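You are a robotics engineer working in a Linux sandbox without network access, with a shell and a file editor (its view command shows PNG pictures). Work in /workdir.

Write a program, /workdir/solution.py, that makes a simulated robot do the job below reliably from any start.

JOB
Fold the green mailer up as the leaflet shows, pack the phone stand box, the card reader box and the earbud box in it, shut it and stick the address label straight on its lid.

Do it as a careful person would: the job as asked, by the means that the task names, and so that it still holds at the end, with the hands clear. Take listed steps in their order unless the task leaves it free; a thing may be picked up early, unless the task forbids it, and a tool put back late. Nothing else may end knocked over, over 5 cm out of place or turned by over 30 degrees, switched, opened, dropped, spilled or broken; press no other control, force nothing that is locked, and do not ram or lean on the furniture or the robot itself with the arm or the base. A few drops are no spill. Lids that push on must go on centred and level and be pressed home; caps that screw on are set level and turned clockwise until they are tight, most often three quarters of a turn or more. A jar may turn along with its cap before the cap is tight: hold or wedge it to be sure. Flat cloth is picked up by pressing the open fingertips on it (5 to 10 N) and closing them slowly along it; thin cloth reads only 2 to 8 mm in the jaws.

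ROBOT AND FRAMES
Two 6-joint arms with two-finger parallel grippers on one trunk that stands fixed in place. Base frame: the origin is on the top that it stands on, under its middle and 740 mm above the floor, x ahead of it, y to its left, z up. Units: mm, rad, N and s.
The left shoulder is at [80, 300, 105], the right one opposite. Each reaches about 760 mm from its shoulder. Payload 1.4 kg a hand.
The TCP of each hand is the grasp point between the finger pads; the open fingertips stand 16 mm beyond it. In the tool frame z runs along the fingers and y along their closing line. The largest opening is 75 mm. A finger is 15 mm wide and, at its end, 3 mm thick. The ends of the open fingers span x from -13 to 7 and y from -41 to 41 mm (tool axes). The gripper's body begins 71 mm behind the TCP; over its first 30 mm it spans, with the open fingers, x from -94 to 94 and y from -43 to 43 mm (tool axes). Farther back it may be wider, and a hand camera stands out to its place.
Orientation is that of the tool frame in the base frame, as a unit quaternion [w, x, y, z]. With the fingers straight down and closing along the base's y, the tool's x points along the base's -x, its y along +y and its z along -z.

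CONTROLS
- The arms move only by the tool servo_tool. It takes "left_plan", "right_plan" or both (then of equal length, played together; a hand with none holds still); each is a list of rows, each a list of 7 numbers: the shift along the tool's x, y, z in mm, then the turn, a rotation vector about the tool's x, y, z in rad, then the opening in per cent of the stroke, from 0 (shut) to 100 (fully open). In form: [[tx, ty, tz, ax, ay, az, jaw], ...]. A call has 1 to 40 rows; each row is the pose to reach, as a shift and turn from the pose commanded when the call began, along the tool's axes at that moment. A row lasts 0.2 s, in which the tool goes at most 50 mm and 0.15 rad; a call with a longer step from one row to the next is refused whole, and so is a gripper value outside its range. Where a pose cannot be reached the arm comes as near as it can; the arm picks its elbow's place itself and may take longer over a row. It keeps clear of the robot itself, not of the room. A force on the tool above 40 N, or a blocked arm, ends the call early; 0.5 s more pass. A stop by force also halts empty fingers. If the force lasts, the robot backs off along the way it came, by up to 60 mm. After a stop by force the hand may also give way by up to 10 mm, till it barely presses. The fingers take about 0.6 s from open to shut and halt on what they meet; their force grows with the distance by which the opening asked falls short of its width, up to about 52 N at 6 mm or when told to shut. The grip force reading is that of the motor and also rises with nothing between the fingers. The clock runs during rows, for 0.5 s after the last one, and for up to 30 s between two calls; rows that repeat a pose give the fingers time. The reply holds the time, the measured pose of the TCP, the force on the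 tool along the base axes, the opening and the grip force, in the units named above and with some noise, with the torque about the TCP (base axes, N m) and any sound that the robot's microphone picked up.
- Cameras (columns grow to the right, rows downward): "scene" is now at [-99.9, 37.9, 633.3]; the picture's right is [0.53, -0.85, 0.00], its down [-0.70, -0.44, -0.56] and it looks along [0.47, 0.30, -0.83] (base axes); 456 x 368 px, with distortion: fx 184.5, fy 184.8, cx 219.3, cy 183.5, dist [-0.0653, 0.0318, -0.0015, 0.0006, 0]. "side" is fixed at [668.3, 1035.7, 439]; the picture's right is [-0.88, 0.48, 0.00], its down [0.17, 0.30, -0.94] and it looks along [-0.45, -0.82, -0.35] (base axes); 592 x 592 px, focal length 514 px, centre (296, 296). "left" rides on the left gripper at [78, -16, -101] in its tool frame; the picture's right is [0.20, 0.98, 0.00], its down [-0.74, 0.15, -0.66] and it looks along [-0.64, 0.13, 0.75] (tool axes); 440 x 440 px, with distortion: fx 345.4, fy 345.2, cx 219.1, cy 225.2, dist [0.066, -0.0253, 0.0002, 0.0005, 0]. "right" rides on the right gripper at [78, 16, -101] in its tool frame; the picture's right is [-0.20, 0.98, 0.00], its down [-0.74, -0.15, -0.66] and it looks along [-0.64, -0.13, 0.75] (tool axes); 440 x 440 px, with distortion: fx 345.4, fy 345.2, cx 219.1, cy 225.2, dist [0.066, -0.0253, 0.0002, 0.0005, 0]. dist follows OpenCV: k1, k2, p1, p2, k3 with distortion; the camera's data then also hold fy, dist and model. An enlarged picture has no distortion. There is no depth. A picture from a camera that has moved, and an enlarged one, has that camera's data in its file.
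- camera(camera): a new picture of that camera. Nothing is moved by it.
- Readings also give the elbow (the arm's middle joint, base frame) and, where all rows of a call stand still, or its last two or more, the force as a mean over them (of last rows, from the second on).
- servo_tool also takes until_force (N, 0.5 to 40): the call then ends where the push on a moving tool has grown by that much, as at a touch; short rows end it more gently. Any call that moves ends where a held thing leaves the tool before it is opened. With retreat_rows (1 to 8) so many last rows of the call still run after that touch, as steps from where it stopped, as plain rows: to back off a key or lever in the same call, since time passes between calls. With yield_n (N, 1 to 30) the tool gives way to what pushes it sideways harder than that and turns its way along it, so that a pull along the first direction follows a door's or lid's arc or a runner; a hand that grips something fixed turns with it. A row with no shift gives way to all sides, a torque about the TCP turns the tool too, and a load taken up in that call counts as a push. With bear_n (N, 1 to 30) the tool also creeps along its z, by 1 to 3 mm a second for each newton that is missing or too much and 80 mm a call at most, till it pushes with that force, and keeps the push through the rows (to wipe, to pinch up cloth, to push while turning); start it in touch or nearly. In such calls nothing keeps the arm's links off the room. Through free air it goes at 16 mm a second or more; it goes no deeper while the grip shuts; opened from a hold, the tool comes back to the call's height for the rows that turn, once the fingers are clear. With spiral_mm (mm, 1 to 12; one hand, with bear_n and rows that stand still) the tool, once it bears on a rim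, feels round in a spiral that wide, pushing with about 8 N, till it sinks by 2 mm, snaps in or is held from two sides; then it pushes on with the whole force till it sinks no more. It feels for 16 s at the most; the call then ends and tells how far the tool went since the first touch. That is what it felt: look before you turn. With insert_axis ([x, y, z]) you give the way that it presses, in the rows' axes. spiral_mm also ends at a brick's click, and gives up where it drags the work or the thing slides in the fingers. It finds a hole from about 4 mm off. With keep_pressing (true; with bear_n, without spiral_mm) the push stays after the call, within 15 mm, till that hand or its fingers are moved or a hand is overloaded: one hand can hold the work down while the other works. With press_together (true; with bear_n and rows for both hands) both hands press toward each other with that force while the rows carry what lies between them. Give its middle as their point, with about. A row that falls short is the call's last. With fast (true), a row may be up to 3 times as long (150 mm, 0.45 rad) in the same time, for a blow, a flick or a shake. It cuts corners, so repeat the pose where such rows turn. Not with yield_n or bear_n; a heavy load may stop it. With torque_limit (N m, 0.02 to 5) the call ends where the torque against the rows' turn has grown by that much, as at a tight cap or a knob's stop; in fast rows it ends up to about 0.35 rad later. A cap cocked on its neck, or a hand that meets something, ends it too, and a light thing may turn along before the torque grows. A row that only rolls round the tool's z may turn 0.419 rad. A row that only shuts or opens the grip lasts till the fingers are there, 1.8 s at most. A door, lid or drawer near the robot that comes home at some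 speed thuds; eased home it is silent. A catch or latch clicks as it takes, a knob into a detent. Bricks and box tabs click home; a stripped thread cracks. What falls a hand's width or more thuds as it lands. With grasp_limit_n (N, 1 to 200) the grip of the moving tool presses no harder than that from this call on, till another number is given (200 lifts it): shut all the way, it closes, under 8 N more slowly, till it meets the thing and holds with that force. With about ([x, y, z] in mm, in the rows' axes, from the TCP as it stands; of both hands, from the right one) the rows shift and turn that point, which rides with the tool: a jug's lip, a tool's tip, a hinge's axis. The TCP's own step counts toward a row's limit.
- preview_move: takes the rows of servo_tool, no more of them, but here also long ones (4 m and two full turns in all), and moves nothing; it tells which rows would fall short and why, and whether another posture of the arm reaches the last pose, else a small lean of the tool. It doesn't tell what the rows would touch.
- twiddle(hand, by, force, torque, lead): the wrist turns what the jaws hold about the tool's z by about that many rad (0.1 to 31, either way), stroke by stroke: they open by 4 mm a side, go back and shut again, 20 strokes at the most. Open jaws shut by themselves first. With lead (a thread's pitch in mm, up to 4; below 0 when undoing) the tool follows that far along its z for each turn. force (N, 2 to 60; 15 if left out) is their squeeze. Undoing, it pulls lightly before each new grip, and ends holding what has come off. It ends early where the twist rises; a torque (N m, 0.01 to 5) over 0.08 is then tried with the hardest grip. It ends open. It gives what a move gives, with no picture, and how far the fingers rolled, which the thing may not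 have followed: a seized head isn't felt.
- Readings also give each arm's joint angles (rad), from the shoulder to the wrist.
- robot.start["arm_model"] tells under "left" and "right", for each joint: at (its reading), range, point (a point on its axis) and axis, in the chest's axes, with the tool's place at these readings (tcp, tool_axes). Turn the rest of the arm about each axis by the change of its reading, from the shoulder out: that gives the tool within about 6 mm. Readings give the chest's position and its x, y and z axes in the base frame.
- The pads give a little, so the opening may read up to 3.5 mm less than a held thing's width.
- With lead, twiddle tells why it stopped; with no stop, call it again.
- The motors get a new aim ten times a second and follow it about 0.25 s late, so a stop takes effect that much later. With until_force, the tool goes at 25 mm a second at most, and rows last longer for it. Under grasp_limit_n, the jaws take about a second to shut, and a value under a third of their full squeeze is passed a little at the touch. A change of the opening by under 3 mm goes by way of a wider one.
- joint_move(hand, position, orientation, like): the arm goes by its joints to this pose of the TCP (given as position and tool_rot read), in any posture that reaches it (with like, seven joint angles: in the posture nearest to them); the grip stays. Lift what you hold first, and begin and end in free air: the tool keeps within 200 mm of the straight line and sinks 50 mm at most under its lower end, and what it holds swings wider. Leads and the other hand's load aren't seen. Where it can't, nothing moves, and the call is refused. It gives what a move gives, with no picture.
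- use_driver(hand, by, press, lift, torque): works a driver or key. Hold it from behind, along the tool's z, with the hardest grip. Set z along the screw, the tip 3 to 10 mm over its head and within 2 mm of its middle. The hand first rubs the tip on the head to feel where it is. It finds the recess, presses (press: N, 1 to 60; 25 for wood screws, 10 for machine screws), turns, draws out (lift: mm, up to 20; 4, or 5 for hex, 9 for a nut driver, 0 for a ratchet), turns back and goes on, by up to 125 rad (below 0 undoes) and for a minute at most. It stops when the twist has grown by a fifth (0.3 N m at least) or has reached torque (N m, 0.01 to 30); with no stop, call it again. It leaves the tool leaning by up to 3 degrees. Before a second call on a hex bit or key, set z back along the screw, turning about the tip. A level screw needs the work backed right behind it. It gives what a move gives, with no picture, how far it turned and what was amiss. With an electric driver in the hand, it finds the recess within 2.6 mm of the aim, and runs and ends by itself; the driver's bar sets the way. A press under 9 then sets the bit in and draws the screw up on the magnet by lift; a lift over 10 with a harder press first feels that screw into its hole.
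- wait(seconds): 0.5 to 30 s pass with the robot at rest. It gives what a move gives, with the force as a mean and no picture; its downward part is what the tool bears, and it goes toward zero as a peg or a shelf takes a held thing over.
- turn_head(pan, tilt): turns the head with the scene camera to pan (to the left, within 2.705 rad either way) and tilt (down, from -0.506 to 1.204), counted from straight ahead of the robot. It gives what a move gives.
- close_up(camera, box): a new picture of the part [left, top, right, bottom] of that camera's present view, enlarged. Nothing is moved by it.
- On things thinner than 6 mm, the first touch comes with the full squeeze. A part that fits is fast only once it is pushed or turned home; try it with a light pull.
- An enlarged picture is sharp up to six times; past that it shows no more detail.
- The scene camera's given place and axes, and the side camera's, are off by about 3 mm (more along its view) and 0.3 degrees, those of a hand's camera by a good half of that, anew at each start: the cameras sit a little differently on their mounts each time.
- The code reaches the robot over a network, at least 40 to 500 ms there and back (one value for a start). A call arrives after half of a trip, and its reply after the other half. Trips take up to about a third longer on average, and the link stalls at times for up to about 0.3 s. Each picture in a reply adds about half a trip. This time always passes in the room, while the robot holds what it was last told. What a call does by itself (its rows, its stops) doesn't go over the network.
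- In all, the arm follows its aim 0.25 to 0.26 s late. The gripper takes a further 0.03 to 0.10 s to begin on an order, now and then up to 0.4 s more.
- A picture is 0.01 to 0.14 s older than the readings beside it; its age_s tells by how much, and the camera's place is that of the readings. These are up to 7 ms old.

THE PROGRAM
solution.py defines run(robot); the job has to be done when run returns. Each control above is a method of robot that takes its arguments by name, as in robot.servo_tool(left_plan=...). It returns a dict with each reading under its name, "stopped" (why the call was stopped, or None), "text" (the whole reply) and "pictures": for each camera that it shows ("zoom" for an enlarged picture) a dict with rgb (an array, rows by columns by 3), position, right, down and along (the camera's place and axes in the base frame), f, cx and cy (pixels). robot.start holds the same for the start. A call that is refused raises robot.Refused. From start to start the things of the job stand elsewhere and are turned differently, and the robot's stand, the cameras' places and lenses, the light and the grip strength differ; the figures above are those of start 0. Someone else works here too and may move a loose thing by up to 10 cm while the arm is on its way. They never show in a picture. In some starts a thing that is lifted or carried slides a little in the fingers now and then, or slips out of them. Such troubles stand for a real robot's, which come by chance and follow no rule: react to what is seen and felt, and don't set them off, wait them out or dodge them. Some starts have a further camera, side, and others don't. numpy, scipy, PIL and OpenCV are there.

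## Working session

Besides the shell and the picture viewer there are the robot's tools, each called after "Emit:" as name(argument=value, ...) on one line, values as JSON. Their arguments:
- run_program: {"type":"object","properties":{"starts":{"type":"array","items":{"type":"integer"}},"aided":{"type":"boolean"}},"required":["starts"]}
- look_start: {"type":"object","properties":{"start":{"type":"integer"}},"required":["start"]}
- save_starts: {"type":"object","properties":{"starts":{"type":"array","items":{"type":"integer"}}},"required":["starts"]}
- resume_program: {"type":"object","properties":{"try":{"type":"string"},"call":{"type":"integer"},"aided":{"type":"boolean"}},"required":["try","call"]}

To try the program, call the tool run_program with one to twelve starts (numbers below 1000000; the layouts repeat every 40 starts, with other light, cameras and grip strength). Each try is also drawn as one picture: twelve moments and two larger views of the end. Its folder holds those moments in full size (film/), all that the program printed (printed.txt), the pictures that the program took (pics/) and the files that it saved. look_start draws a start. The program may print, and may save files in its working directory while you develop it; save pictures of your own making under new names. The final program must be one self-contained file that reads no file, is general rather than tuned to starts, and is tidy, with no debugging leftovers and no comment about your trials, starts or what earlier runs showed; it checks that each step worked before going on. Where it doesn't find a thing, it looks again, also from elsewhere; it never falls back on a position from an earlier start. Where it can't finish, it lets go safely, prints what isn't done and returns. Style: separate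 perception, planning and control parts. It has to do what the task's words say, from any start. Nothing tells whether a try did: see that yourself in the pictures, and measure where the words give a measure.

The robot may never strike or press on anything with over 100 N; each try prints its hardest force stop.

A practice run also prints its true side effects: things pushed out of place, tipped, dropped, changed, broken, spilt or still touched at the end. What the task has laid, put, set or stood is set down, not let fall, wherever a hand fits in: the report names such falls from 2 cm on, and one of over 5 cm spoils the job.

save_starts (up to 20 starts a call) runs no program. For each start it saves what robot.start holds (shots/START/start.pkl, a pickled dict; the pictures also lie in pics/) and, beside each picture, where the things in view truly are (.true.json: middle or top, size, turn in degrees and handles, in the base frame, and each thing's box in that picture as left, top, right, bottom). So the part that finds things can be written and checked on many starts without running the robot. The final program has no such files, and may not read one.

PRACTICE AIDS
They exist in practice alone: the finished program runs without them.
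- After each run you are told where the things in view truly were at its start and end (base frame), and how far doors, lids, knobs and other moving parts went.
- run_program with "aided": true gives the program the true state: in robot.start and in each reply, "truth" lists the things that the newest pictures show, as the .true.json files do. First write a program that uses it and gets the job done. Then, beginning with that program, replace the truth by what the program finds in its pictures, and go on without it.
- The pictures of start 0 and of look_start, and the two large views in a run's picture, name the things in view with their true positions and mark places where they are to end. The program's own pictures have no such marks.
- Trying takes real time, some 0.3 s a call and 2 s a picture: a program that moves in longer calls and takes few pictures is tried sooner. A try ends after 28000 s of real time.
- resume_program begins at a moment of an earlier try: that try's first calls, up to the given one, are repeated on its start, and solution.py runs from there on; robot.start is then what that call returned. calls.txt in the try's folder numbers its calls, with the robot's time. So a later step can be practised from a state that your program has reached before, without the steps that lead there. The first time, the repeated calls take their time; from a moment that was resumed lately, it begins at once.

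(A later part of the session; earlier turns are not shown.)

```bash
cd /workdir; cat dev/p0_geom.py dev/p6_work.py
```

```text
import copy
import heapq
import itertools
import math
import re

import cv2
import numpy as np
from scipy.spatial.transform import Rotation

HANDS = ("left", "right")
EX, EY, EZ = np.eye(3)
IDENTITY = np.eye(4)


# ----------------------------------------------------------------------------
# Geometry
# ----------------------------------------------------------------------------

def unit(v):
    v = np.asarray(v, float)
    return v / np.linalg.norm(v, axis=-1, keepdims=True)


def dot(a, b):
    return (a * b).sum(-1)


def rot(vector):
    """Rotation matrix of a rotation vector."""
    x, y, z = map(float, vector)
    angle, K = math.sqrt(x * x + y * y + z * z) + 1e-12, np.array([[0, -z, y], [z, 0, -x], [-y, x, 0]])
    return IDENTITY[:3, :3] + math.sin(angle) / angle * K + 2 * (math.sin(angle / 2) / angle) ** 2 * (K @ K)


def rotvec(R):
    return Rotation.from_matrix(R).as_rotvec()


def pose(R=np.eye(3), p=(0, 0, 0)):
    T = IDENTITY.copy()
    T[:3, :3], T[:3, 3] = R, p
    return T


def inv(T):
    return pose(T[:3, :3].T, -T[:3, :3].T @ T[:3, 3])


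def apply(T, points):
    return np.asarray(points, float) @ T[:3, :3].T + T[:3, 3]


def shift(v):
    return pose(p=v)


def turn_about(point, vector):
    """The motion that turns by a rotation vector about a point."""
    R = rot(vector)
    return pose(R, np.asarray(point, float) - R @ np.asarray(point, float))


def flat_pose(x, y, yaw, z=0.0):
    return pose(rot(EZ * yaw), (x, y, z))


def yaw_of(T):
    return float(np.arctan2(T[1, 0], T[0, 0]))


def wrap(angle, period=2 * np.pi):
    return (angle + period / 2) % period - period / 2


def blend(A, B, t):
    return pose(A[:3, :3] @ rot(rotvec(A[:3, :3].T @ B[:3, :3]) * t), A[:3, 3] * (1 - t) + B[:3, 3] * t)


def gap(A, B):
    """Distance and angle between two poses."""
    return np.linalg.norm(A[:3, 3] - B[:3, 3]), np.linalg.norm(rotvec(A[:3, :3].T @ B[:3, :3]))


def axes(z, x=None, y=None):
    """Tool axes with the fingers along z and the tool's x or y as near as can be to the one given."""
    z = unit(z)
    if y is not None:
        x = unit(np.cross(y, z))
    y = unit(np.cross(z, x))
    return np.column_stack([np.cross(y, z), y, z])


def inside(polygon, xy):
    """Which of the points lie in the polygon."""
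    a, b = polygon[:, None], np.roll(polygon, -1, 0)[:, None]
    x, y = xy[None, :, 0], xy[None, :, 1]
    spans = (a[..., 1] > y) != (b[..., 1] > y)
    rise = np.where(spans, b[..., 1] - a[..., 1], 1.0)
    return (spans & (x < a[..., 0] + (y - a[..., 1]) * (b[..., 0] - a[..., 0]) / rise)).sum(0) % 2 == 1


# ----------------------------------------------------------------------------
# The mailer's die cut. Its frame: x towards the front wall, z up, origin under
# the floor's middle. Names end in + or - for the side of y they lie on.
# ----------------------------------------------------------------------------

CARD = 3.0
HALF_X, HALF_Y = 61.5, 103.0


class Panel:
    """A flat piece of the blank; the outline's closing edge is its crease."""

    def __init__(self, parent, pivot, axis, outline, creases=()):
        self.parent, self.axis = parent, np.array(axis, float)
        self.pivot = np.array([*pivot, CARD / 2])
        self.outline = np.array(outline, float)
        half, quarter = (turn_about(self.pivot, self.axis * angle) - IDENTITY for angle in (np.pi, np.pi / 2))
        self.sine, self.versine = quarter - half / 2, half / 2
        self.cuts = [(self.outline[i], self.outline[i + 1]) for i in range(len(outline) - 1) if i not in creases]


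def die_cut():
    def both(half):
        return half + [(x, -y) for x, y in half[::-1]]

    def across(half):
        return half + [(-x, y) for x, y in half[::-1]]

    notch = [(126.5, 10), (122, 8.9), (118.5, 6), (116.5, 0), (118.5, -6), (122, -8.9), (126.5, -10)]
    corner = [(-285.5 - 22 * np.sin(a), 66 + 22 * np.cos(a)) for a in np.linspace(0, np.pi / 2, 5)]
    panels = {
        "floor": Panel(None, (0, 0), EZ, both([(-HALF_X, HALF_Y), (HALF_X, HALF_Y)]), creases=(0, 1, 2)),
        "front": Panel("floor", (HALF_X, 0), -EY, [(HALF_X, 100), (126.5, 100)] + notch + [(126.5, -100), (HALF_X, -100)], (0, 9)),
        "back": Panel("floor", (-HALF_X, 0), EY, both([(-HALF_X, 100), (-128, 100)]), creases=(0, 1, 2)),
        "lid": Panel("back", (-128, 0), EY, both([(-128, 92.5), (-248.5, 92.5)]), creases=(0, 1, 2)),
        "tuck": Panel("lid", (-248.5, 0), EY, both([(-248.5, 88)] + corner)),
    }
    sides = {
        "front ear": ("front", 100, [(65.7, 100), (65.7, 155), (69, 158.5), (108, 158.5), (123, 133), (124, 100)], ()),
        "back ear": ("back", 100, [(-66, 100), (-66, 155), (-69.5, 158.5), (-110, 158.5), (-123.5, 134), (-125, 100)], ()),
        "outer": ("floor", HALF_Y, across([(63, HALF_Y), (63, 168)]), (1,)),
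        "top": ("outer", 168, across([(60, 168), (60, 174.5)]), (0, 1, 2)),
        "inner": ("top", 174.5, across([(59.5, 174.5), (56.5, 240), (44, 240), (43, 243), (23, 243), (22, 240)]), (2, 3, 4, 6, 7, 8)),
        "wing": ("lid", 92.5, [(-131.5, 92.5), (-134, 104), (-143, 120), (-159, 136), (-181, 149), (-222.5, 149), (-241, 92.5)], ()),
    }
    for side, tag in ((1, "+"), (-1, "-")):
        for name, (parent, crease, outline, creases) in sides.items():
            parent += tag if parent in sides else ""
            panels[name + tag] = Panel(parent, (0, side * crease), side * EX, [(x, side * y) for x, y in outline], creases)
    for x in (-32.5, 32.5):
        for y in (-97.5, 97.5):
            slot = np.array([(x - 13, y - 2.25), (x + 13, y - 2.25), (x + 13, y + 2.25), (x - 13, y + 2.25)])
            panels["floor"].cuts += [(slot[i], slot[i - 1]) for i in range(4)]
            SLOTS.append(slot)
    return panels


SLOTS = []
PANELS = die_cut()


def panel_poses(place, angles):
    """Each panel's pose, for the floor's pose and the creases' angles in degrees."""
    poses = {}
    for name, panel in PANELS.items():
        poses[name] = place if panel.parent is None else poses[panel.parent]
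        if angles.get(name):
            angle = math.radians(angles[name])
            poses[name] = poses[name] @ (IDENTITY + math.sin(angle) * panel.sine + (1 - math.cos(angle)) * panel.versine)
    return poses


# ----------------------------------------------------------------------------
# Control, part 2: carrying out plans
# ----------------------------------------------------------------------------

SQUEEZE = 13


class Hands:
    """Takes the hands through free air and along the stations of a plan."""

    def __init__(self, arms, eyes):
        self.arms, self.eyes = arms, eyes
        self.room = Room({hand: arms[hand].kin for hand in HANDS}, np.eye(4), {})
        self.angles = {}
        self.rng = np.random.default_rng(0)
        self.holder = self.carrier = self.holding = self.leaving = None
        self.failures = 0  # of the step at hand

    def refresh(self):
        self.room.place, self.room.things, self.angles = self.eyes.place, self.eyes.solids(), self.eyes.angles

    def expect(self, *args, **more):
        self.eyes.expect(*args, **more)
        self.refresh()

    def glance(self, hand):
        """Lines a hand up with the mailer by its own camera."""
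        was = self.room.place
        self.eyes.track(self.eyes.hand_view(hand))
        self.refresh()
        distance, turn = gap(was, self.room.place)
        if distance + 150 * turn > 25:
            raise Trouble("the mailer has moved")

    def balls(self, hand):
        arm = self.arms[hand]
        return coarse(arm_balls(arm.kin, arm.true_q, arm.opening))

    def check(self, why):
        if why:
            raise Trouble(why)

    def way(self, hand, start, goal, openings, solids, balls, load=None):
        """Rows that lead through free air from some true joint angles to others, or None."""
        kin = self.arms[hand].kin
        way = route(kin, start, goal, openings, solids, balls, self.rng, self.room.caution, load)
        return way and [(stop - kin.departure(stop - kin.errors[:6]), np.zeros(6), jaw if load is None else 0) for stop, jaw in way]

    def travel(self, *orders):
        """Takes the first of some orders for which the ways are free; each is a list of hand, true joint angles and opening."""
        solids = self.room.solids(self.angles)
        for legs in orders:
            now, ways = {hand: (self.arms[hand].true_q, self.arms[hand].opening) for hand in HANDS}, []
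            for hand, q, opening in legs:
                balls = coarse(arm_balls(self.arms[other(hand)].kin, *now[other(hand)]))
                ways.append({hand: self.way(hand, now[hand][0], q, (now[hand][1], opening), solids, [balls])})
                now[hand] = q, opening
                if not ways[-1][hand]:
                    break
            else:
                for way in ways:
                    self.check(self.arms.play(way, grasp_limit_n=200))
                return
        raise Trouble("there is no free way for the hands")

    def leg(self, hand, station):
        return hand, self.arms[hand].kin.solve(self.room.place @ station.pose)[0], station.opening

    def legs_aside(self, hand, balls):
        """The leg that takes a hand clear of some balls, if it is not."""
        arm = self.arms[hand]
        if ball_clearance(arm_balls(arm.kin, arm.true_q[None], arm.opening), balls)[0] > 25:
            return []
        q = np.column_stack([*grid(np.linspace(-1.6, 0.6, 12), (-0.2, 0.1, 0.4), (0.9, 1.3), (0.6, 1.1), [np.pi / 2], [0.0])])
        centres = arm_balls(arm.kin, q, arm.opening)
        free = np.minimum(clearance(centres, self.room.solids(self.angles)) + 15, robot_clearance(arm.kin, centres, [*balls, self.balls(other(hand))]))
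        return [(hand, q[np.argmin(np.abs(q - arm.true_q) @ [3, 1, 1, 1, 1, 1] - free)], arm.jaw)]

    def make_way(self, hand, balls):
        self.travel(self.legs_aside(hand, balls))

    def passage(self, leg):
        """The balls that an arm passes through on the straight way to a leg's end, with room to spare."""
        arm = self.arms[leg[0]]
        return coarse(arm_balls(arm.kin, np.linspace(arm.true_q, leg[1], 6), arm.opening)) + [0, 0, 0, 15]

    def prepare(self, plan, force=PRESS):
        """Brings the hands to the start of a plan, the holder pressing."""
        work, idle = self.leg(plan.hand, plan.stations[0]), other(plan.hand)
        if plan.holder:
            hold = self.leg(idle, plan.holder[-1])
            self.travel(self.legs_aside(plan.hand, [self.passage(hold)]) + [hold, work], self.legs_aside(idle, [self.passage(work)]) + [work, hold])
            self.glance(idle)
            self.hold(idle, plan.holder, force)
        else:
            moving = [card_balls(s.place, s.angles) for s in plan.stations if s.place is not None]
            self.travel(self.legs_aside(idle, [self.passage(work), self.room.sweep(plan.hand, plan.stations), *moving]) + [work])

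    def goal(self, station, force=NO_FORCE, opening=None):
        return Goal(self.room.place_at(station) @ station.pose, station.opening if opening is None else opening, force, station.spot)

    def hold(self, hand, stations, force=PRESS):
        """Presses the mailer down."""
        if stations[-2].tag == "astride":
            *_, down, grip, astride, near = stations
            self.take_hold(hand, astride, grip, "ear")
            force = down.press
            self.step(hand, [self.goal(down, -force / 2 * EZ, 0), self.goal(down, -force * EZ, 0)], step=5, turn=0.06, hold=2)
            self.carrier, self.leaving = None, [Goal(), Goal(opening=astride.opening), Goal(self.goal(down).pose @ shift(-45 * EZ))]
        else:
            self.press(hand, self.room.place @ stations[-2].pose, force)
            self.leaving = [Goal(force=-EZ * force / 3), Goal(shift(14 * EZ) @ self.arms[hand].aim)]
        self.holder, self.holding = hand, force
        self.trace(hand, stations[0], 0, 0)

    def let_go(self):
        hand, self.holder = self.holder, None
        if hand:
            self.arms.move({hand: self.leaving}, step=15)

    def take_hold(self, hand, astride, grip, what):
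        """Goes astride a panel and shuts the fingers on it."""
        self.follow(hand, [astride])
        self.carrier = hand
        self.step(hand, [self.goal(grip, opening=8), self.goal(grip, opening=0)], step=2, hold=3, grasp_limit_n=200)
        self.trace(hand, grip, 0, 0)
        if not 0.8 < self.arms[hand].opening < 8:
            raise Trouble(f"the {what} was not gripped")

    def come_free(self):
        """After trouble: lets go of the mailer where it is and draws the hands back along their fingers."""
        self.let_go()
        hand, self.carrier = self.carrier, None
        if hand:
            self.arms.move({hand: [Goal(opening=45)]}, hold=3, grasp_limit_n=200)
        for hand in HANDS:
            arm = self.arms[hand]
            if arm.tip[2] < 75:
                self.arms.move({hand: [Goal(shift(-60 * arm.aim[:3, 2]) @ arm.aim)]}, step=12)

    def step(self, hand, goals, **options):
        """Moves the working hand; the holding hand leans against its push."""
        paths = {hand: goals}
        if self.holder:
            paths[self.holder] = [Goal(force=-EZ * self.holding - 0.5 * goal.force * [1, 1, 0]) for goal in goals]
        self.check(self.arms.move(paths, **options))

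    def follow(self, hand, stations, most=18.0):
        """Goes along stations, pushing as hard as it takes where they say so. Returns that force and what it lacks, mm."""
        arm, effort, lag = self.arms[hand], 0.0, 0.0
        for station in stations:
            if station.push is None:
                effort = 0.0
                self.step(hand, [self.goal(station)], step=12 if station.touch and station.tag != "near" else 25)
                if station.tag == "near":
                    self.glance(hand)
                    self.step(hand, [self.goal(station)])
                    self.arms.settle([hand])
                self.trace(hand, station, effort, 0)
                continue
            push, effort = self.room.place[:3, :3] @ station.push, max(effort, 3.0 * bool(station.grip and station.push[2] > 0.2))
            for _ in range(4 if station is stations[-1] else 2):
                goal = self.goal(station, effort * push)
                self.step(hand, [goal], step=10)
                lag = (apply(goal.pose, station.spot) - apply(arm.pose, station.spot)) @ push
                self.trace(hand, station, effort, lag)
                if abs(lag) > 1:
                    effort = np.clip(effort + 0.9 * lag / max(push @ arm.softness(station.spot) @ push, 0.8), 0, most)
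                if abs(lag) < (1.5 if station is stations[-1] else 6):
                    break
        return effort, lag

    def trace(self, hand, station, effort, lag):
        pass

    def press(self, hand, T, force, spot=(1, 0, TIP)):
        """Sets the tool down at about a pose and presses there. Gives the pose at the height that it was found."""
< truncated lines 352-364 >
...      self.prepare(plan)
        source, box = self.find_again(hand, name) @ place, self.room.things[name]
        held, solids = inv(source @ take.pose), self.room.solids(self.angles)
        del solids[name]
        ends = arm.kin.solve(np.array([source @ lifted.pose, place @ over.pose]))[0]
        way = self.way(hand, *ends, [box.size[1]] * 2, solids, [self.balls(other(hand))], apply(held, box.corners))
        if not way:
            raise Trouble(f"there is no free way for the {name}")
        self.step(hand, [Goal(shift(22 * EZ) @ source @ take.pose)])
        self.arms.settle([hand], tolerance=2)
        self.step(hand, [Goal(source @ take.pose)], step=12)
        self.step(hand, [Goal(opening=0)], hold=2, grasp_limit_n=35)
        if abs(arm.opening - box.size[1]) > 5:
            self.step(hand, [Goal(opening=take.opening), Goal(source @ above.pose)], grasp_limit_n=200)
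            raise Trouble(f"the {name} was missed")
        self.step(hand, [Goal(source @ lifted.pose)])
        if self.arms.play({hand: way}) and abs(arm.opening - box.size[1]) > 5:
            raise Trouble(f"the {name} slipped from the hand")
        self.arms.move({hand: [Goal(place @ over.pose), Goal(place @ near.pose)]}, step=20)
        self.arms.settle([hand])
        self.arms.move({hand: [Goal(place @ put.pose)]}, step=10)
        self.step(hand, [Goal(opening=put.opening)], hold=1, grasp_limit_n=200)
        self.step(hand, [Goal(place @ off.pose)], step=15)
        return place @ put.pose @ held @ box.pose

    def find_again(self, hand, name):
        """Finds a box with a hand's camera. Gives how it lies moved from where it was thought to be."""
        was = flat_pose(*self.eyes.belief[name])
        found = self.eyes.find_box(self.eyes.hand_view(hand), name)
        self.refresh()
        now = flat_pose(*self.eyes.belief[name])
        if not found or np.dot(gap(was, now), (1, 60)) > 30:
            raise Trouble(f"the {name} is not where it was")
        return now @ inv(was)

    def drag(self, plan, name):
        """Draws a box along with the fingertips on its top."""
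        hand, (_, down, *along, off) = plan.hand, plan.stations
        self.prepare(plan)
        start = shift(apply(self.find_again(hand, name), self.room.things[name].middle) - self.room.things[name].middle) @ self.room.place
        self.step(hand, [Goal(shift(12 * EZ) @ start @ down.pose)])
        self.arms.settle([hand], tolerance=2)
        start = self.press(hand, start @ down.pose, 7) @ inv(down.pose)
        pull = 3 * unit((start @ along[-1].pose - start @ down.pose)[:3, 3])
        self.step(hand, [Goal(start @ each.pose, force=pull - 7 * EZ) for each in along], step=12, hold=1)
        self.trace(hand, along[-1], 0, 0)
        self.step(hand, [Goal(start @ along[-1].pose), Goal(start @ off.pose)], step=12)
        self.eyes.belief.put(name, [*off.things[name].pose[:2, 3], yaw_of(off.things[name].pose)], [12, 12, 0.3])

    def shove(self, plan):
        """Pushes the feeder along."""
        hand, (_, *pushes, off) = plan.hand, plan.stations
        self.prepare(plan)
        self.arms.settle([hand], tolerance=2)
        self.follow(hand, pushes, 28)
        self.step(hand, [self.goal(pushes[-1]), self.goal(off)], step=10)
        self.eyes.belief.put("label", [*off.things["label"].pose[:2, 3], yaw_of(off.things["label"].pose)], [10, 10, 0.15])

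    def take_wall(self, plan):
        """Grips the front wall, which stands it upright."""
        hand, (above, astride, grip) = plan.hand, plan.stations[:3]
        self.prepare(Plan(0, hand, plan.stations))
        self.glance(hand)
        self.take_hold(hand, astride, grip, "front wall")

    def free_wall(self, plan, grip, off, above):
        self.step(plan.hand, [self.goal(grip, opening=8), self.goal(off)], step=2)
        self.step(plan.hand, [self.goal(above)])
        self.carrier = None

    def carry(self, hand, stations):
        self.step(hand, [self.goal(s, opening=0) for s in stations], step=14, turn=0.06, holding=True)
        self.trace(hand, stations[-1], 0, 0)

    def slide(self, plan):
        """Moves the mailer by its front wall."""
        self.take_wall(plan)
        self.carry(plan.hand, plan.stations[3:-2])
        self.arms.settle([plan.hand], tolerance=2)
        self.free_wall(plan, *plan.stations[-3:])
        self.expect({"front": min(self.angles["front"] + 9, 90)}, 7, plan.stations[-1].place, slip=4)

    def bend_front(self, plan, seconds):
        """Folds the front wall far over in the fingers and holds it so, that it may stay upright."""
        self.take_wall(plan)
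        over, hand = plan.stations[3:-2], plan.hand
        self.carry(hand, over[:-1])
        self.arms.settle([hand], tries=2)
        self.arms.wait(seconds)
        self.trace(hand, over[-2], 0, 0)
        self.carry(hand, over[-2::-1] + over[-1:])
        self.free_wall(plan, *plan.stations[-3:])
        self.expect({"front": 90, "front ear+": -18, "front ear-": -18}, 8, slip=4)

    def crease_back(self, plan, seconds):
        """Lifts the floor by the front wall while the other hand pins the back wall to the table."""
        hand, place = plan.hand, self.room.place
        self.take_wall(plan)
        self.room.place, self.angles = place, plan.stations[2].angles
        self.travel([self.leg(other(hand), plan.holder[-1])])
        self.hold(other(hand), plan.holder)
        up, down = ([s for s in plan.stations if s.tag == tag] for tag in ("up", "down"))
        self.carry(hand, up)
        self.arms.wait(seconds)
        self.trace(hand, up[-1], 0, 0)
        self.carry(hand, down[:1])
        self.let_go()
        self.room.place, self.angles = down[0].place, down[0].angles
        self.make_way(other(hand), [self.room.sweep(hand, down), *[card_balls(s.place, s.angles) for s in down]])
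        self.room.place = place
        self.carry(hand, down[1:])
        self.free_wall(plan, *plan.stations[-3:])
        self.expect({"back": down[0].angles["back"]}, 10, slip=6)

    def pinch(self, plan, name, wanted):
        """Pinches a flap up, again and again till it should rest at the angle wanted."""
        hand, arm = plan.hand, self.arms[plan.hand]
        self.prepare(plan)
        _, near, _, down, *lift = plan.stations
        self.follow(hand, [near])
        first, length = -1 if lift[-1].pose[2, 1] > 0 else 1, FLAPS[name][0]
        axis, most = self.room.place[:3, :3] @ PANELS[name].axis, np.degrees(gap(down.pose, lift[-1].pose)[1])
        nudge = (0, 3, 5, -2)[self.failures % 4] * outward(name)
        T, corners = self.room.place @ shift(nudge) @ down.pose, tip_corners(down.opening, first)
        inner = corners[apply(T, corners)[:, 2] < apply(T, corners)[:, 2].min() + 1].mean(0)
        middle = inner * [1, 0, 1]
        seated = self.press(hand, turn_about(apply(T, inner), -axis * CARD / down.opening) @ T, PRESS, middle)
        seated = turn_about(apply(seated, middle), axis * (rotvec(arm.pose[:3, :3] @ seated[:3, :3].T) @ axis)) @ seated
        rest, held = self.angles.get(name, 0) + self.angles.get("top" + name[-1], 0), True
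        pivot = by_crease = apply(seated, inner)

        def rolled(angle, width, opening=None, share=1.0, press=PRESS):
            """The hand rolled about the inner fingertip, which bears that share more of the push than the outer one."""
            spot = inner + first * (width - down.opening) / 2 * EY
            T = turn_about(pivot, axis * np.radians(angle)) @ seated
            return Goal(shift(pivot - apply(T, spot)) @ T, opening, -press * EZ, middle + (spot - middle) * share)

        def holds(goals, squeeze, **options):
            why = self.arms.move({hand: goals}, turn=0.1, grasp_limit_n=squeeze, **options)
            if why: print("   ", why[:90])
            self.trace(hand, down, 0, np.degrees(rotvec(arm.pose[:3, :3] @ seated[:3, :3].T) @ axis))
            return not why and arm.opening > (42 if rest < 10 else 8)

        for _ in range(4):
            reach, flat, roll = length * np.cos(np.radians(rest)), rest < 10, 3
            held = holds([rolled(3 * t, reach + 3, 0, t) for t in [0, 0, 0, *np.linspace(0, 1, 28 if flat else 6)]], 7)
            if held and flat:
                held = holds([rolled(a, arm.opening, share=t) for a, t in ((1.5, 0.5), (0, 0), (-1, -0.3))], 7, hold=3)
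                pivot = pivot * EZ + apply(arm.pose, inner + first * (arm.opening + 2 - down.opening) / 2 * EY) * [1, 1, 0]
                held = held and holds([rolled(a, arm.opening + 2, share=t) for a, t in ((-1, -0.3), (-1, -0.3), (0, 0.3), (1, 1))], SQUEEZE)
            if held:
                roll = most
                held = holds([rolled(a, arm.opening + 2) for a in np.linspace(4, most, 13)], SQUEEZE if flat else 11, hold=6)
            if held:
                rest = max(rest, rest_after(most - 10 + np.degrees(np.arccos(min((arm.opening + 5.5) / length, 1)))))
            self.arms.move({hand: [rolled(roll, FULL, FULL, press=PRESS / 2), rolled(3, FULL, press=0)]}, step=6, turn=0.1, grasp_limit_n=200)
            if not held or rest >= wanted:
                break
            pivot = by_crease - 2 * self.room.place[:3, :3] @ outward(name)
            self.step(hand, [Goal(shift(5 * EZ) @ arm.aim), Goal(shift(5 * EZ) @ rolled(3, FULL).pose), rolled(0, FULL, share=0, press=0)])
        self.step(hand, [Goal(shift(-65 * arm.aim[:3, 2]) @ arm.aim)], step=12)
        self.expect({name: rest}, 8 if held else 30, slip=4)

    def fold(self, plan, seconds, name, rest):
        """Pushes a panel along a plan, holds it there for a while, and eases it back to where it rests."""
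        self.prepare(plan)
        effort, lag = self.follow(plan.hand, plan.stations[1:])
        if seconds:
            self.arms.wait(seconds)
        self.trace(plan.hand, plan.stations[-1], effort, lag)
        pushes = [s for s in plan.stations if s.push is not None][::-1]
        last = next((s for s in pushes if s.angles[name] < rest - 5), pushes[-1])
        back = pushes[1:pushes.index(last) + 1]
        R = self.room.place[:3, :3]
        goals = [self.goal(s, R @ s.push * effort * 0.7 * max(0, s.angles[name] - rest) / (pushes[0].angles[name] - rest)) for s in back]
        self.step(plan.hand, goals + [Goal(shift(-8 * R @ last.push) @ self.room.place @ last.pose)], step=14)
        self.let_go()
        self.expect({name: rest}, 10, slip=4)

    def bend_tuck(self, plan):
        """Creases the tuck flap in the fingers."""
        hand, (above, astride, grip, *bending, loose, off) = plan.hand, plan.stations
        self.prepare(plan, 15)
        self.glance(hand)
        self.take_hold(hand, astride, grip, "tuck flap")
        self.carry(hand, bending[:4])
        self.carry(hand, bending[4:])
        self.step(hand, [self.goal(loose)], hold=1)
        self.step(hand, [self.goal(off)])
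        self.carrier = None
        self.let_go()
        self.expect({name: off.angles.get(name, 0) for name in ("lid", "tuck")}, 8, slip=4)

    def tuck_in(self, plan, seconds):
        """Shuts the lid with the tuck flap inside the front wall, and holds it shut for a while."""
        hand, (near, *led, shut, off) = plan.hand, plan.stations
        self.prepare(plan)
        self.follow(hand, [near])
        for station in led:
            force = -EZ * np.interp(station.angles["lid"], (0, 12, 42, 71), (2, 5, 4, 1))
            self.step(hand, [self.goal(station, force)], step=8, turn=0.08)
            self.trace(hand, station, 0, 0)
        self.step(hand, [self.goal(shut), self.goal(shut, -4 * EZ)], step=6, hold=2)
        self.arms.wait(seconds)
        self.trace(hand, shut, 0, 0)
        self.step(hand, [self.goal(shut), self.goal(off)], step=8)
        self.expect(SHUT, 5, slip=6)

    def take_label(self, plan):
        """Peels the label off the feeder. Tells whether it came."""
        hand, arm, source = plan.hand, self.arms[plan.hand], self.room.place @ label_source(self.room)
        self.prepare(Plan(0, hand, plan.stations))
        self.eyes.fit(self.eyes.hand_view(hand), "label")
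        self.refresh()
        for station in plan.stations[:5]:
            station.pose = label_source(self.room) @ inv(source) @ self.room.place @ station.pose
        above, under, take, peeling, peeled = plan.stations[:5]
        self.step(hand, [self.goal(above)])
        self.arms.settle([hand])
        self.step(hand, [self.goal(under)], step=10)
        self.arms.settle([hand])
        self.step(hand, [self.goal(take, opening=16), self.goal(take)], step=3, hold=3, grasp_limit_n=200)
        self.trace(hand, take, 0, 0)
        self.step(hand, [self.goal(peeling)], step=3, hold=2)
        self.trace(hand, peeling, 0, 0)
        if apply(arm.aim, (0, 0, TIP))[2] - arm.tip[2] > 10:
            self.step(hand, [self.goal(take), self.goal(under), self.goal(above)], step=5)
            return False
        self.step(hand, [self.goal(peeled)], step=8)
        self.trace(hand, peeled, 0, 0)
        return True

    def lay_label(self, plan):
        """Lays the label on the lid, and draws the finger from under it while the other hand holds it down."""
        hand, arm, (over, *laying, loose, drawn, off) = plan.hand, self.arms[plan.hand], plan.stations[5:]
        leg = self.leg(hand, over)
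        load = apply(inv(plan.stations[2].pose) @ label_source(self.room), [(x, y, z) for x, y in rectangle(110, 102) for z in (0, -50)])
        self.make_way(other(hand), [self.room.sweep(hand, [over, *laying]), self.passage(leg) + [0, 0, 0, 50]])
        way = self.way(hand, arm.true_q, leg[1], (0, 0), self.room.solids(self.angles), [self.balls(other(hand))], load)
        if not way:
            raise Trouble("there is no free way for the label")
        self.check(self.arms.play({hand: way}))
        self.step(hand, [self.goal(laying[0])])
        self.arms.settle([hand])
        self.trace(hand, over, 0, 0)
        for station in laying[1:]:
            self.step(hand, [self.goal(station)], step=5)
            self.trace(hand, station, 0, 0)
        self.travel([self.leg(other(hand), plan.holder[-1])])
        self.hold(other(hand), plan.holder, 10)
        for station in (loose, drawn, off):
            self.step(hand, [self.goal(station)], step=5)
            self.trace(hand, station, 0, 0)
        self.let_go()

    def roll(self, plan, tag):
        """Rolls an inner wall over and squeezes it against the outer one till its tabs are home."""
        hand, (*rolling, squeeze, loose, off) = plan.hand, plan.stations
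        self.prepare(plan)
        self.expect({"back": 90}, 3)
        self.follow(hand, rolling, 10)
        self.step(hand, [self.goal(squeeze), Goal(opening=0)], step=4, hold=3, grasp_limit_n=200)
        self.trace(hand, squeeze, 0, 0)
        self.step(hand, [self.goal(loose)], hold=1)
        self.trace(hand, loose, 0, 0)
        self.step(hand, [self.goal(off)])
        self.let_go()
        self.expect(side_at(self.angles, tag, 90, 180), 8, slip=4)
```

```bash
cd /workdir; cat dev/p3_ctl.py; grep -n 'PLACES *=\|^def \|^class ' dev/p5_moves.py dev/p4_plan.py
```

```text
# ----------------------------------------------------------------------------
# Control, part 1: moving the arms
# ----------------------------------------------------------------------------

LAG = np.array([0.7, 3.0, 1.5, 10, 9.5, 8]) * 1e-3  # by how much friction keeps each turning joint behind its aim
NO_FORCE = np.zeros(3)


class Trouble(Exception):
    """A step did not work."""


def read_pose(reply, hand):
    w, x, y, z = reply[hand + "_tool_rot"]
    return pose(Rotation.from_quat([x, y, z, w]).as_matrix(), reply[hand + "_position"])


class Goal:
    """A true tool pose, a jaw opening, and the force that a spot of the tool is to exert there. None keeps what was."""

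    def __init__(self, pose=None, opening=None, force=NO_FORCE, spot=(0, 0, TIP)):
        self.pose, self.opening, self.force, self.spot = pose, opening, force, spot


class Arm:
    """What is known of one arm: its readings, and the aim that it was last given."""

    def __init__(self, hand, start):
        self.hand = hand
        self.kin = Kinematics(start["arm_model"][hand], np.array(start["chest position"]))
        self.heading = np.zeros(6)
        self.q = self.kin.rest.copy()
        self.read(start)
        self.aim_here()
        self.jaw = min(self.opening, FULL)
        self.mount = inv(self.read_pose) @ View(start["pictures"][hand]).pose

    def read(self, reply):
        q = np.array(reply[self.hand + "_joint angles"])[JOINTS]
        self.heading = np.clip(self.heading + (q - self.q) / 0.004, -1, 1)
        self.q, self.read_pose = q, read_pose(reply, self.hand)
        self.opening = reply[self.hand + "_gripper_width"]
        self.grip = reply[self.hand + "_finger_force"]
        self.force = np.array(reply[self.hand + "_force"])

    def aim_here(self):
        self.q_aim, self.sent = self.q.copy(), self.read_pose
        self.trim, self.drive, self.give = np.zeros((3, 6))

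    @property
    def true_q(self):
        return self.q + self.kin.departure(self.q, self.heading)

    @property
    def pose(self):
        """Where the tool truly is."""
        return self.kin.forward(self.true_q)

    @property
    def aim(self):
        return self.kin.true_pose(self.q_aim)

    @property
    def tip(self):
        return apply(self.pose, (0, 0, TIP))

    def camera(self, q, heading, errors):
        """Where the hand's camera is at some readings, if the arm errs so."""
        tool = self.kin.frame_for(errors) @ self.kin.as_read(q + self.kin.departure(q, heading, errors))
        return tool @ self.mount @ pose(rot(errors[27:30]), errors[24:27])

    def softness(self, spot):
        """The matrix that turns a force at a spot of the tool into the mm that it gives."""
        levers = self.kin.levers(self.q, spot)
        return levers.T @ (levers / STIFFNESS[:, None]) / 1000


class Arms:
    """Moves both arms along paths of true tool poses."""

    def __init__(self, robot):
        self.robot = robot
        self.arm = {hand: Arm(hand, robot.start) for hand in HANDS}
        self.reply = robot.start

    def __getitem__(self, hand):
        return self.arm[hand]

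    def take(self, reply):
        self.reply = reply
        if "left_position" in reply:
            for arm in self.arm.values():
                arm.read(reply)
        return reply

    def wait(self, seconds):
        self.take(self.robot.wait(seconds=seconds))

    def move(self, paths, step=30.0, turn=0.12, hold=0, **options):
        """Runs paths {hand: [Goal, ...]} side by side in straight pieces. Returns None, or why the move ended early."""
        stops = {}
        for hand, path in paths.items():
            arm = self.arm[hand]
            stops[hand] = [(arm.aim, arm.give, arm.jaw)]
            for goal in path:
                T, _, jaw = stops[hand][-1]
                T = T if goal.pose is None else goal.pose
                give = arm.kin.yielding(arm.kin.inverse(T), goal.force, goal.spot)
                stops[hand].append((T, give, jaw if goal.opening is None else goal.opening))
        rows = {hand: [] for hand in paths}
        for i in range(1, max(len(s) for s in stops.values())):
            ends = {hand: (s[min(i, len(s)) - 1], s[min(i, len(s) - 1)]) for hand, s in stops.items()}
            gaps = [gap(a[0], b[0]) for a, b in ends.values()]
            count = max(1, *(int(np.ceil(max(d / step, a / turn) - 1e-3)) for d, a in gaps))
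            for hand, (a, b) in ends.items():
                for t in np.arange(1, count + 1) / count:
                    q = self.arm[hand].kin.inverse(blend(a[0], b[0], t))
                    rows[hand].append((q, a[1] + (b[1] - a[1]) * t, a[2] + (b[2] - a[2]) * t))
        return self.play({hand: r + r[-1:] * hold for hand, r in rows.items()}, **options)

    def play(self, rows, holding=False, **options):
        """Runs rows {hand: [(joint readings, the joints' give, opening), ...]} of equal length.

        Where a thing leaves the fingers, they go on unless they are to keep holding it."""
        for _ in range(1000):
            rows = self.within_limits(rows)
            why = self.send({hand: each[:40] for hand, each in rows.items()}, **options)
            done = 40
            if why:
                if "left the tool" not in why or (holding and min(self.arm[hand].opening for hand in rows) < 0.8):
                    return why
                done = int(re.search(r"row (\d+)", why)[1])
                for hand, each in rows.items():
                    self.arm[hand].jaw = each[min(done, len(each)) - 1][2]
                done = max(min(done, len(each) - 1), 1)
            rows = {hand: each[done:] for hand, each in rows.items()}
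            if not any(rows.values()):
                break
        return None

    def send(self, rows, **options):
        plans, last = {}, {}
        for hand, each in rows.items():
            arm, plans[hand + "_plan"] = self.arm[hand], []
            for q, give, jaw in each:
                arm.drive = np.clip(arm.drive + (q - arm.q_aim) / 0.003, -1, 1)
                arm.trim = arm.trim * np.exp(-np.abs(q - arm.q_aim).max())
                arm.q_aim, arm.give, arm.jaw = q, give, jaw
                last[hand] = arm.kin.as_read(np.clip(q + give + arm.trim + LAG * arm.drive, arm.kin.low, arm.kin.high))
                D = inv(arm.sent) @ last[hand]
                plans[hand + "_plan"].append([*map(float, D[:3, 3]), *map(float, rotvec(D[:3, :3])), float(np.clip(100 * jaw / FULL, 0, 100))])
        reply = self.take(self.robot.servo_tool(**plans, **options))
        short = [line for line in reply["text"].splitlines() if "out of reach" in line or "short by" in line]
        for hand in rows:
            self.arm[hand].sent = last[hand]
            if reply["stopped"] or any(line.startswith(hand) for line in short):
                self.arm[hand].aim_here()
        return reply["stopped"] or (short[0] if short else None)

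    def within_limits(self, rows):
        """The same rows, with more put in wherever a step would be too long."""
        def fill(a, b):
            share = 0
            for hand in rows:
                ends = np.array([a[hand][0] + a[hand][1], b[hand][0] + b[hand][1]])
                distance, angle = gap(*self.arm[hand].kin.forward(ends))
                share = max(share, distance / 38, angle / 0.105, np.abs(ends[0] - ends[1]).max() / 0.2)
            if share <= 1:
                return [b]
            count = int(np.ceil(share))
            parts = [{h: tuple(u + (v - u) * i / count for u, v in zip(a[h], b[h])) for h in rows} for i in range(count + 1)]
            return [row for pair in zip(parts, parts[1:]) for row in fill(*pair)]

        done = [{hand: (self.arm[hand].q_aim, self.arm[hand].give, self.arm[hand].jaw) for hand in rows}]
        for row in zip(*rows.values()):
            done += fill(done[-1], dict(zip(rows, row)))
        return {hand: [row[hand] for row in done[1:]] for hand in rows}

    def settle(self, hands, tries=3, tolerance=0.8):
        """Trims the aims in free air until the tools stand where they are wanted."""
        for _ in range(tries):
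            off = [self.arm[h] for h in hands if np.linalg.norm(self.arm[h].tip - apply(self.arm[h].aim, (0, 0, TIP))) > tolerance]
            if not off:
                break
            for arm in off:
                arm.trim = np.clip(arm.trim + 0.7 * (arm.q_aim - arm.q), -0.03, 0.03)
            self.play({arm.hand: [(arm.q_aim, arm.give, arm.jaw)] * 2 for arm in off})
dev/p5_moves.py:15:def opposite(tag):
dev/p5_moves.py:19:def rest_after(angle):
dev/p5_moves.py:24:def outward(name):
dev/p5_moves.py:29:def bearing_of(v):
dev/p5_moves.py:33:def face(name, angles, flat):
dev/p5_moves.py:39:def moved(poses, by):
dev/p5_moves.py:46:def wall_at(angles, wall, angle):
dev/p5_moves.py:52:def side_at(angles, tag, outer, roll):
dev/p5_moves.py:59:def poke(name, angles, flat, short=0.0, axes_=ANY_AXES, by_edge=False, **more):
dev/p5_moves.py:84:def pinch(name, angles, along, most):
dev/p5_moves.py:103:def by_wall(angles, states):
dev/p5_moves.py:123:def slide_by_wall(angles, path):
dev/p5_moves.py:127:def bend_front(angles, place, most):
dev/p5_moves.py:132:def crease_back(angles, place, most):
dev/p5_moves.py:142:def curl_side(angles, tag):
dev/p5_moves.py:153:def drawn_back(station, by):
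dev/p5_moves.py:159:def fold_back(angles, along, reach):
dev/p5_moves.py:169:def fold_ear(angles, name, goal=138.0):
dev/p5_moves.py:176:def fold_wing(angles, name, goal):
dev/p5_moves.py:185:def bend_tuck(angles, s, most):
dev/p5_moves.py:201:def tuck_in(angles, side):
dev/p5_moves.py:229:def carry_label(angles, source, targets):
dev/p5_moves.py:252:def roll_side(angles, tag, side):
dev/p5_moves.py:282:def transfer(angles, size, source, targets, rise):
dev/p5_moves.py:298:def drag(room, angles, name, by):
dev/p5_moves.py:307:def shove(room, angles, side, path):
dev/p5_moves.py:320:def shove_path(place, side, distance, drift, turn):
dev/p5_moves.py:327:def hold_down(room, places, during, under="floor"):
dev/p5_moves.py:345:def hold_ear(angles, name, during):
dev/p5_moves.py:360:def places(*each, sides=(1,)):
dev/p5_moves.py:366:FLAT_PLACES = places((355, 20, -20), (345, 35, -25), (320, 20, -20), (355, 80, -20), sides=BOTH) + places((310, 0, 0))
dev/p5_moves.py:367:BACK_PLACES = places((365, -80, -20), (345, -110, -25), (335, -60, -80), (320, -80, -90), (365, -90, 0), sides=BOTH)
dev/p5_moves.py:368:EAR_PLACES = places((310, 0, 0), (335, 0, 0)) + places((320, 20, -20), sides=BOTH)
dev/p5_moves.py:369:SIDE_PLACES = {tag: places((280, 0, 140), (300, -50, 137), (300, 70, 152), (260, -40, 135), sides=[-s]) for tag, s in SIDES.items()}
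dev/p5_moves.py:370:WING_PLACES = {tag: places((300, 0, 0), (300, 70, 0), (290, 90, 180), (280, -95, 150), (290, 60, -30), sides=[-s]) for tag, s in SIDES.items()}
dev/p5_moves.py:371:PACK_PLACES = places((280, 0, -140), (290, 50, -100), (300, 90, -50), sides=BOTH)
dev/p5_moves.py:372:LID_PLACES = places((290, -90, -150), (325, -80, -130), (345, 80, -30), (290, -110, 0), sides=BOTH)
dev/p5_moves.py:373:WORK_PLACES = [FLAT_PLACES[0], EAR_PLACES[0], SIDE_PLACES["+"][0], SIDE_PLACES["-"][0]]
dev/p5_moves.py:374:ANY_PLACES = places(*itertools.product((250, 300, 350), (-100, -35, 35, 100), range(0, 360, 30)))
dev/p5_moves.py:377:class Plan:
dev/p5_moves.py:384:def other(hand):
dev/p5_moves.py:388:def side_of(room, hand):
dev/p5_moves.py:393:def plan_move(room, variants, holds=None):
dev/p5_moves.py:415:def work_side(stations):
dev/p5_moves.py:420:def plan_pinch(room, angles, name):
dev/p5_moves.py:428:def plan_fold_back(room, angles):
dev/p5_moves.py:435:def plan_bend_front(room, angles):
dev/p5_moves.py:443:def plan_crease_back(room, angles):
dev/p5_moves.py:457:def plan_ear(room, angles, name):
dev/p5_moves.py:463:def plan_side(room, angles, tag, variants):
dev/p5_moves.py:471:def plan_curl(room, angles, tag):
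dev/p5_moves.py:475:def plan_roll(room, angles, tag):
dev/p5_moves.py:485:def plan_wing(room, angles, name, goal=160.0):
dev/p5_moves.py:491:def plan_bend_tuck(room, angles):
dev/p5_moves.py:497:def plan_tuck_in(room, angles):
dev/p5_moves.py:505:def label_source(room):
dev/p5_moves.py:510:def plan_label(room, angles):
dev/p5_moves.py:521:def plan_finish(room, angles):
dev/p5_moves.py:526:def apart(a, b):
dev/p5_moves.py:531:def mailer_path(room, angles, goal):
dev/p5_moves.py:551:def plan_slide(room, angles, path):
dev/p5_moves.py:560:def plan_transfer(room, angles, name, targets, rise=40 * EZ):
dev/p5_moves.py:571:def can_grip(room, angles, name):
dev/p5_moves.py:576:def plan_pack(room, angles, name):
dev/p5_moves.py:580:def lookouts(room, angles, hand, mount, aims, distances, rng, balls=(), count=400):
dev/p5_moves.py:596:def blank_points(place, angles):
dev/p5_moves.py:600:def distance_to_blank(xy, places):
dev/p5_moves.py:606:def parking(room, ground, name, places):
dev/p5_moves.py:616:def unhandiness(room, xy):
dev/p5_moves.py:622:def plan_drag(room, angles, name):
dev/p5_moves.py:636:def plan_shove(room, angles, remaining):
dev/p5_moves.py:656:def feeder_berths(room, ground, places):
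dev/p5_moves.py:662:def can_peel(room, place):
dev/p4_plan.py:11:class Solid:
dev/p4_plan.py:35:def rectangle(length, width):
dev/p4_plan.py:39:class Box(Solid):
dev/p4_plan.py:47:def card_solids(place, angles):
dev/p4_plan.py:51:def card_balls(place, angles):
dev/p4_plan.py:57:def hand_balls():
dev/p4_plan.py:84:def arm_balls(kin, q, opening):
dev/p4_plan.py:101:def coarse(centres):
dev/p4_plan.py:107:def distance_to_balls(points, balls):
dev/p4_plan.py:115:def thinned(balls):
dev/p4_plan.py:120:def clearance(centres, solids, touch=(), grip=()):
dev/p4_plan.py:139:def ball_clearance(centres, balls):
dev/p4_plan.py:145:def load_clearance(T, load, solids, balls=()):
dev/p4_plan.py:156:def foot_plate(kin):
dev/p4_plan.py:160:def robot_clearance(kin, centres, balls=()):
dev/p4_plan.py:173:def tool_axes(bearing, dip, roll=0.0):
dev/p4_plan.py:184:def grid(*values):
dev/p4_plan.py:188:def all_axes(dips):
dev/p4_plan.py:197:def poses_at(axes_, point, spot):
dev/p4_plan.py:205:def tip_corners(opening, side):
dev/p4_plan.py:210:def touching(axes_, point, push, opening=0.0, side=0):
dev/p4_plan.py:217:class Station:
dev/p4_plan.py:237:class Room:
dev/p4_plan.py:348:def best_first(start, options, remaining, budget):
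dev/p4_plan.py:371:def route(kin, start, goal, openings, solids, balls, rng, caution, load=None):
```

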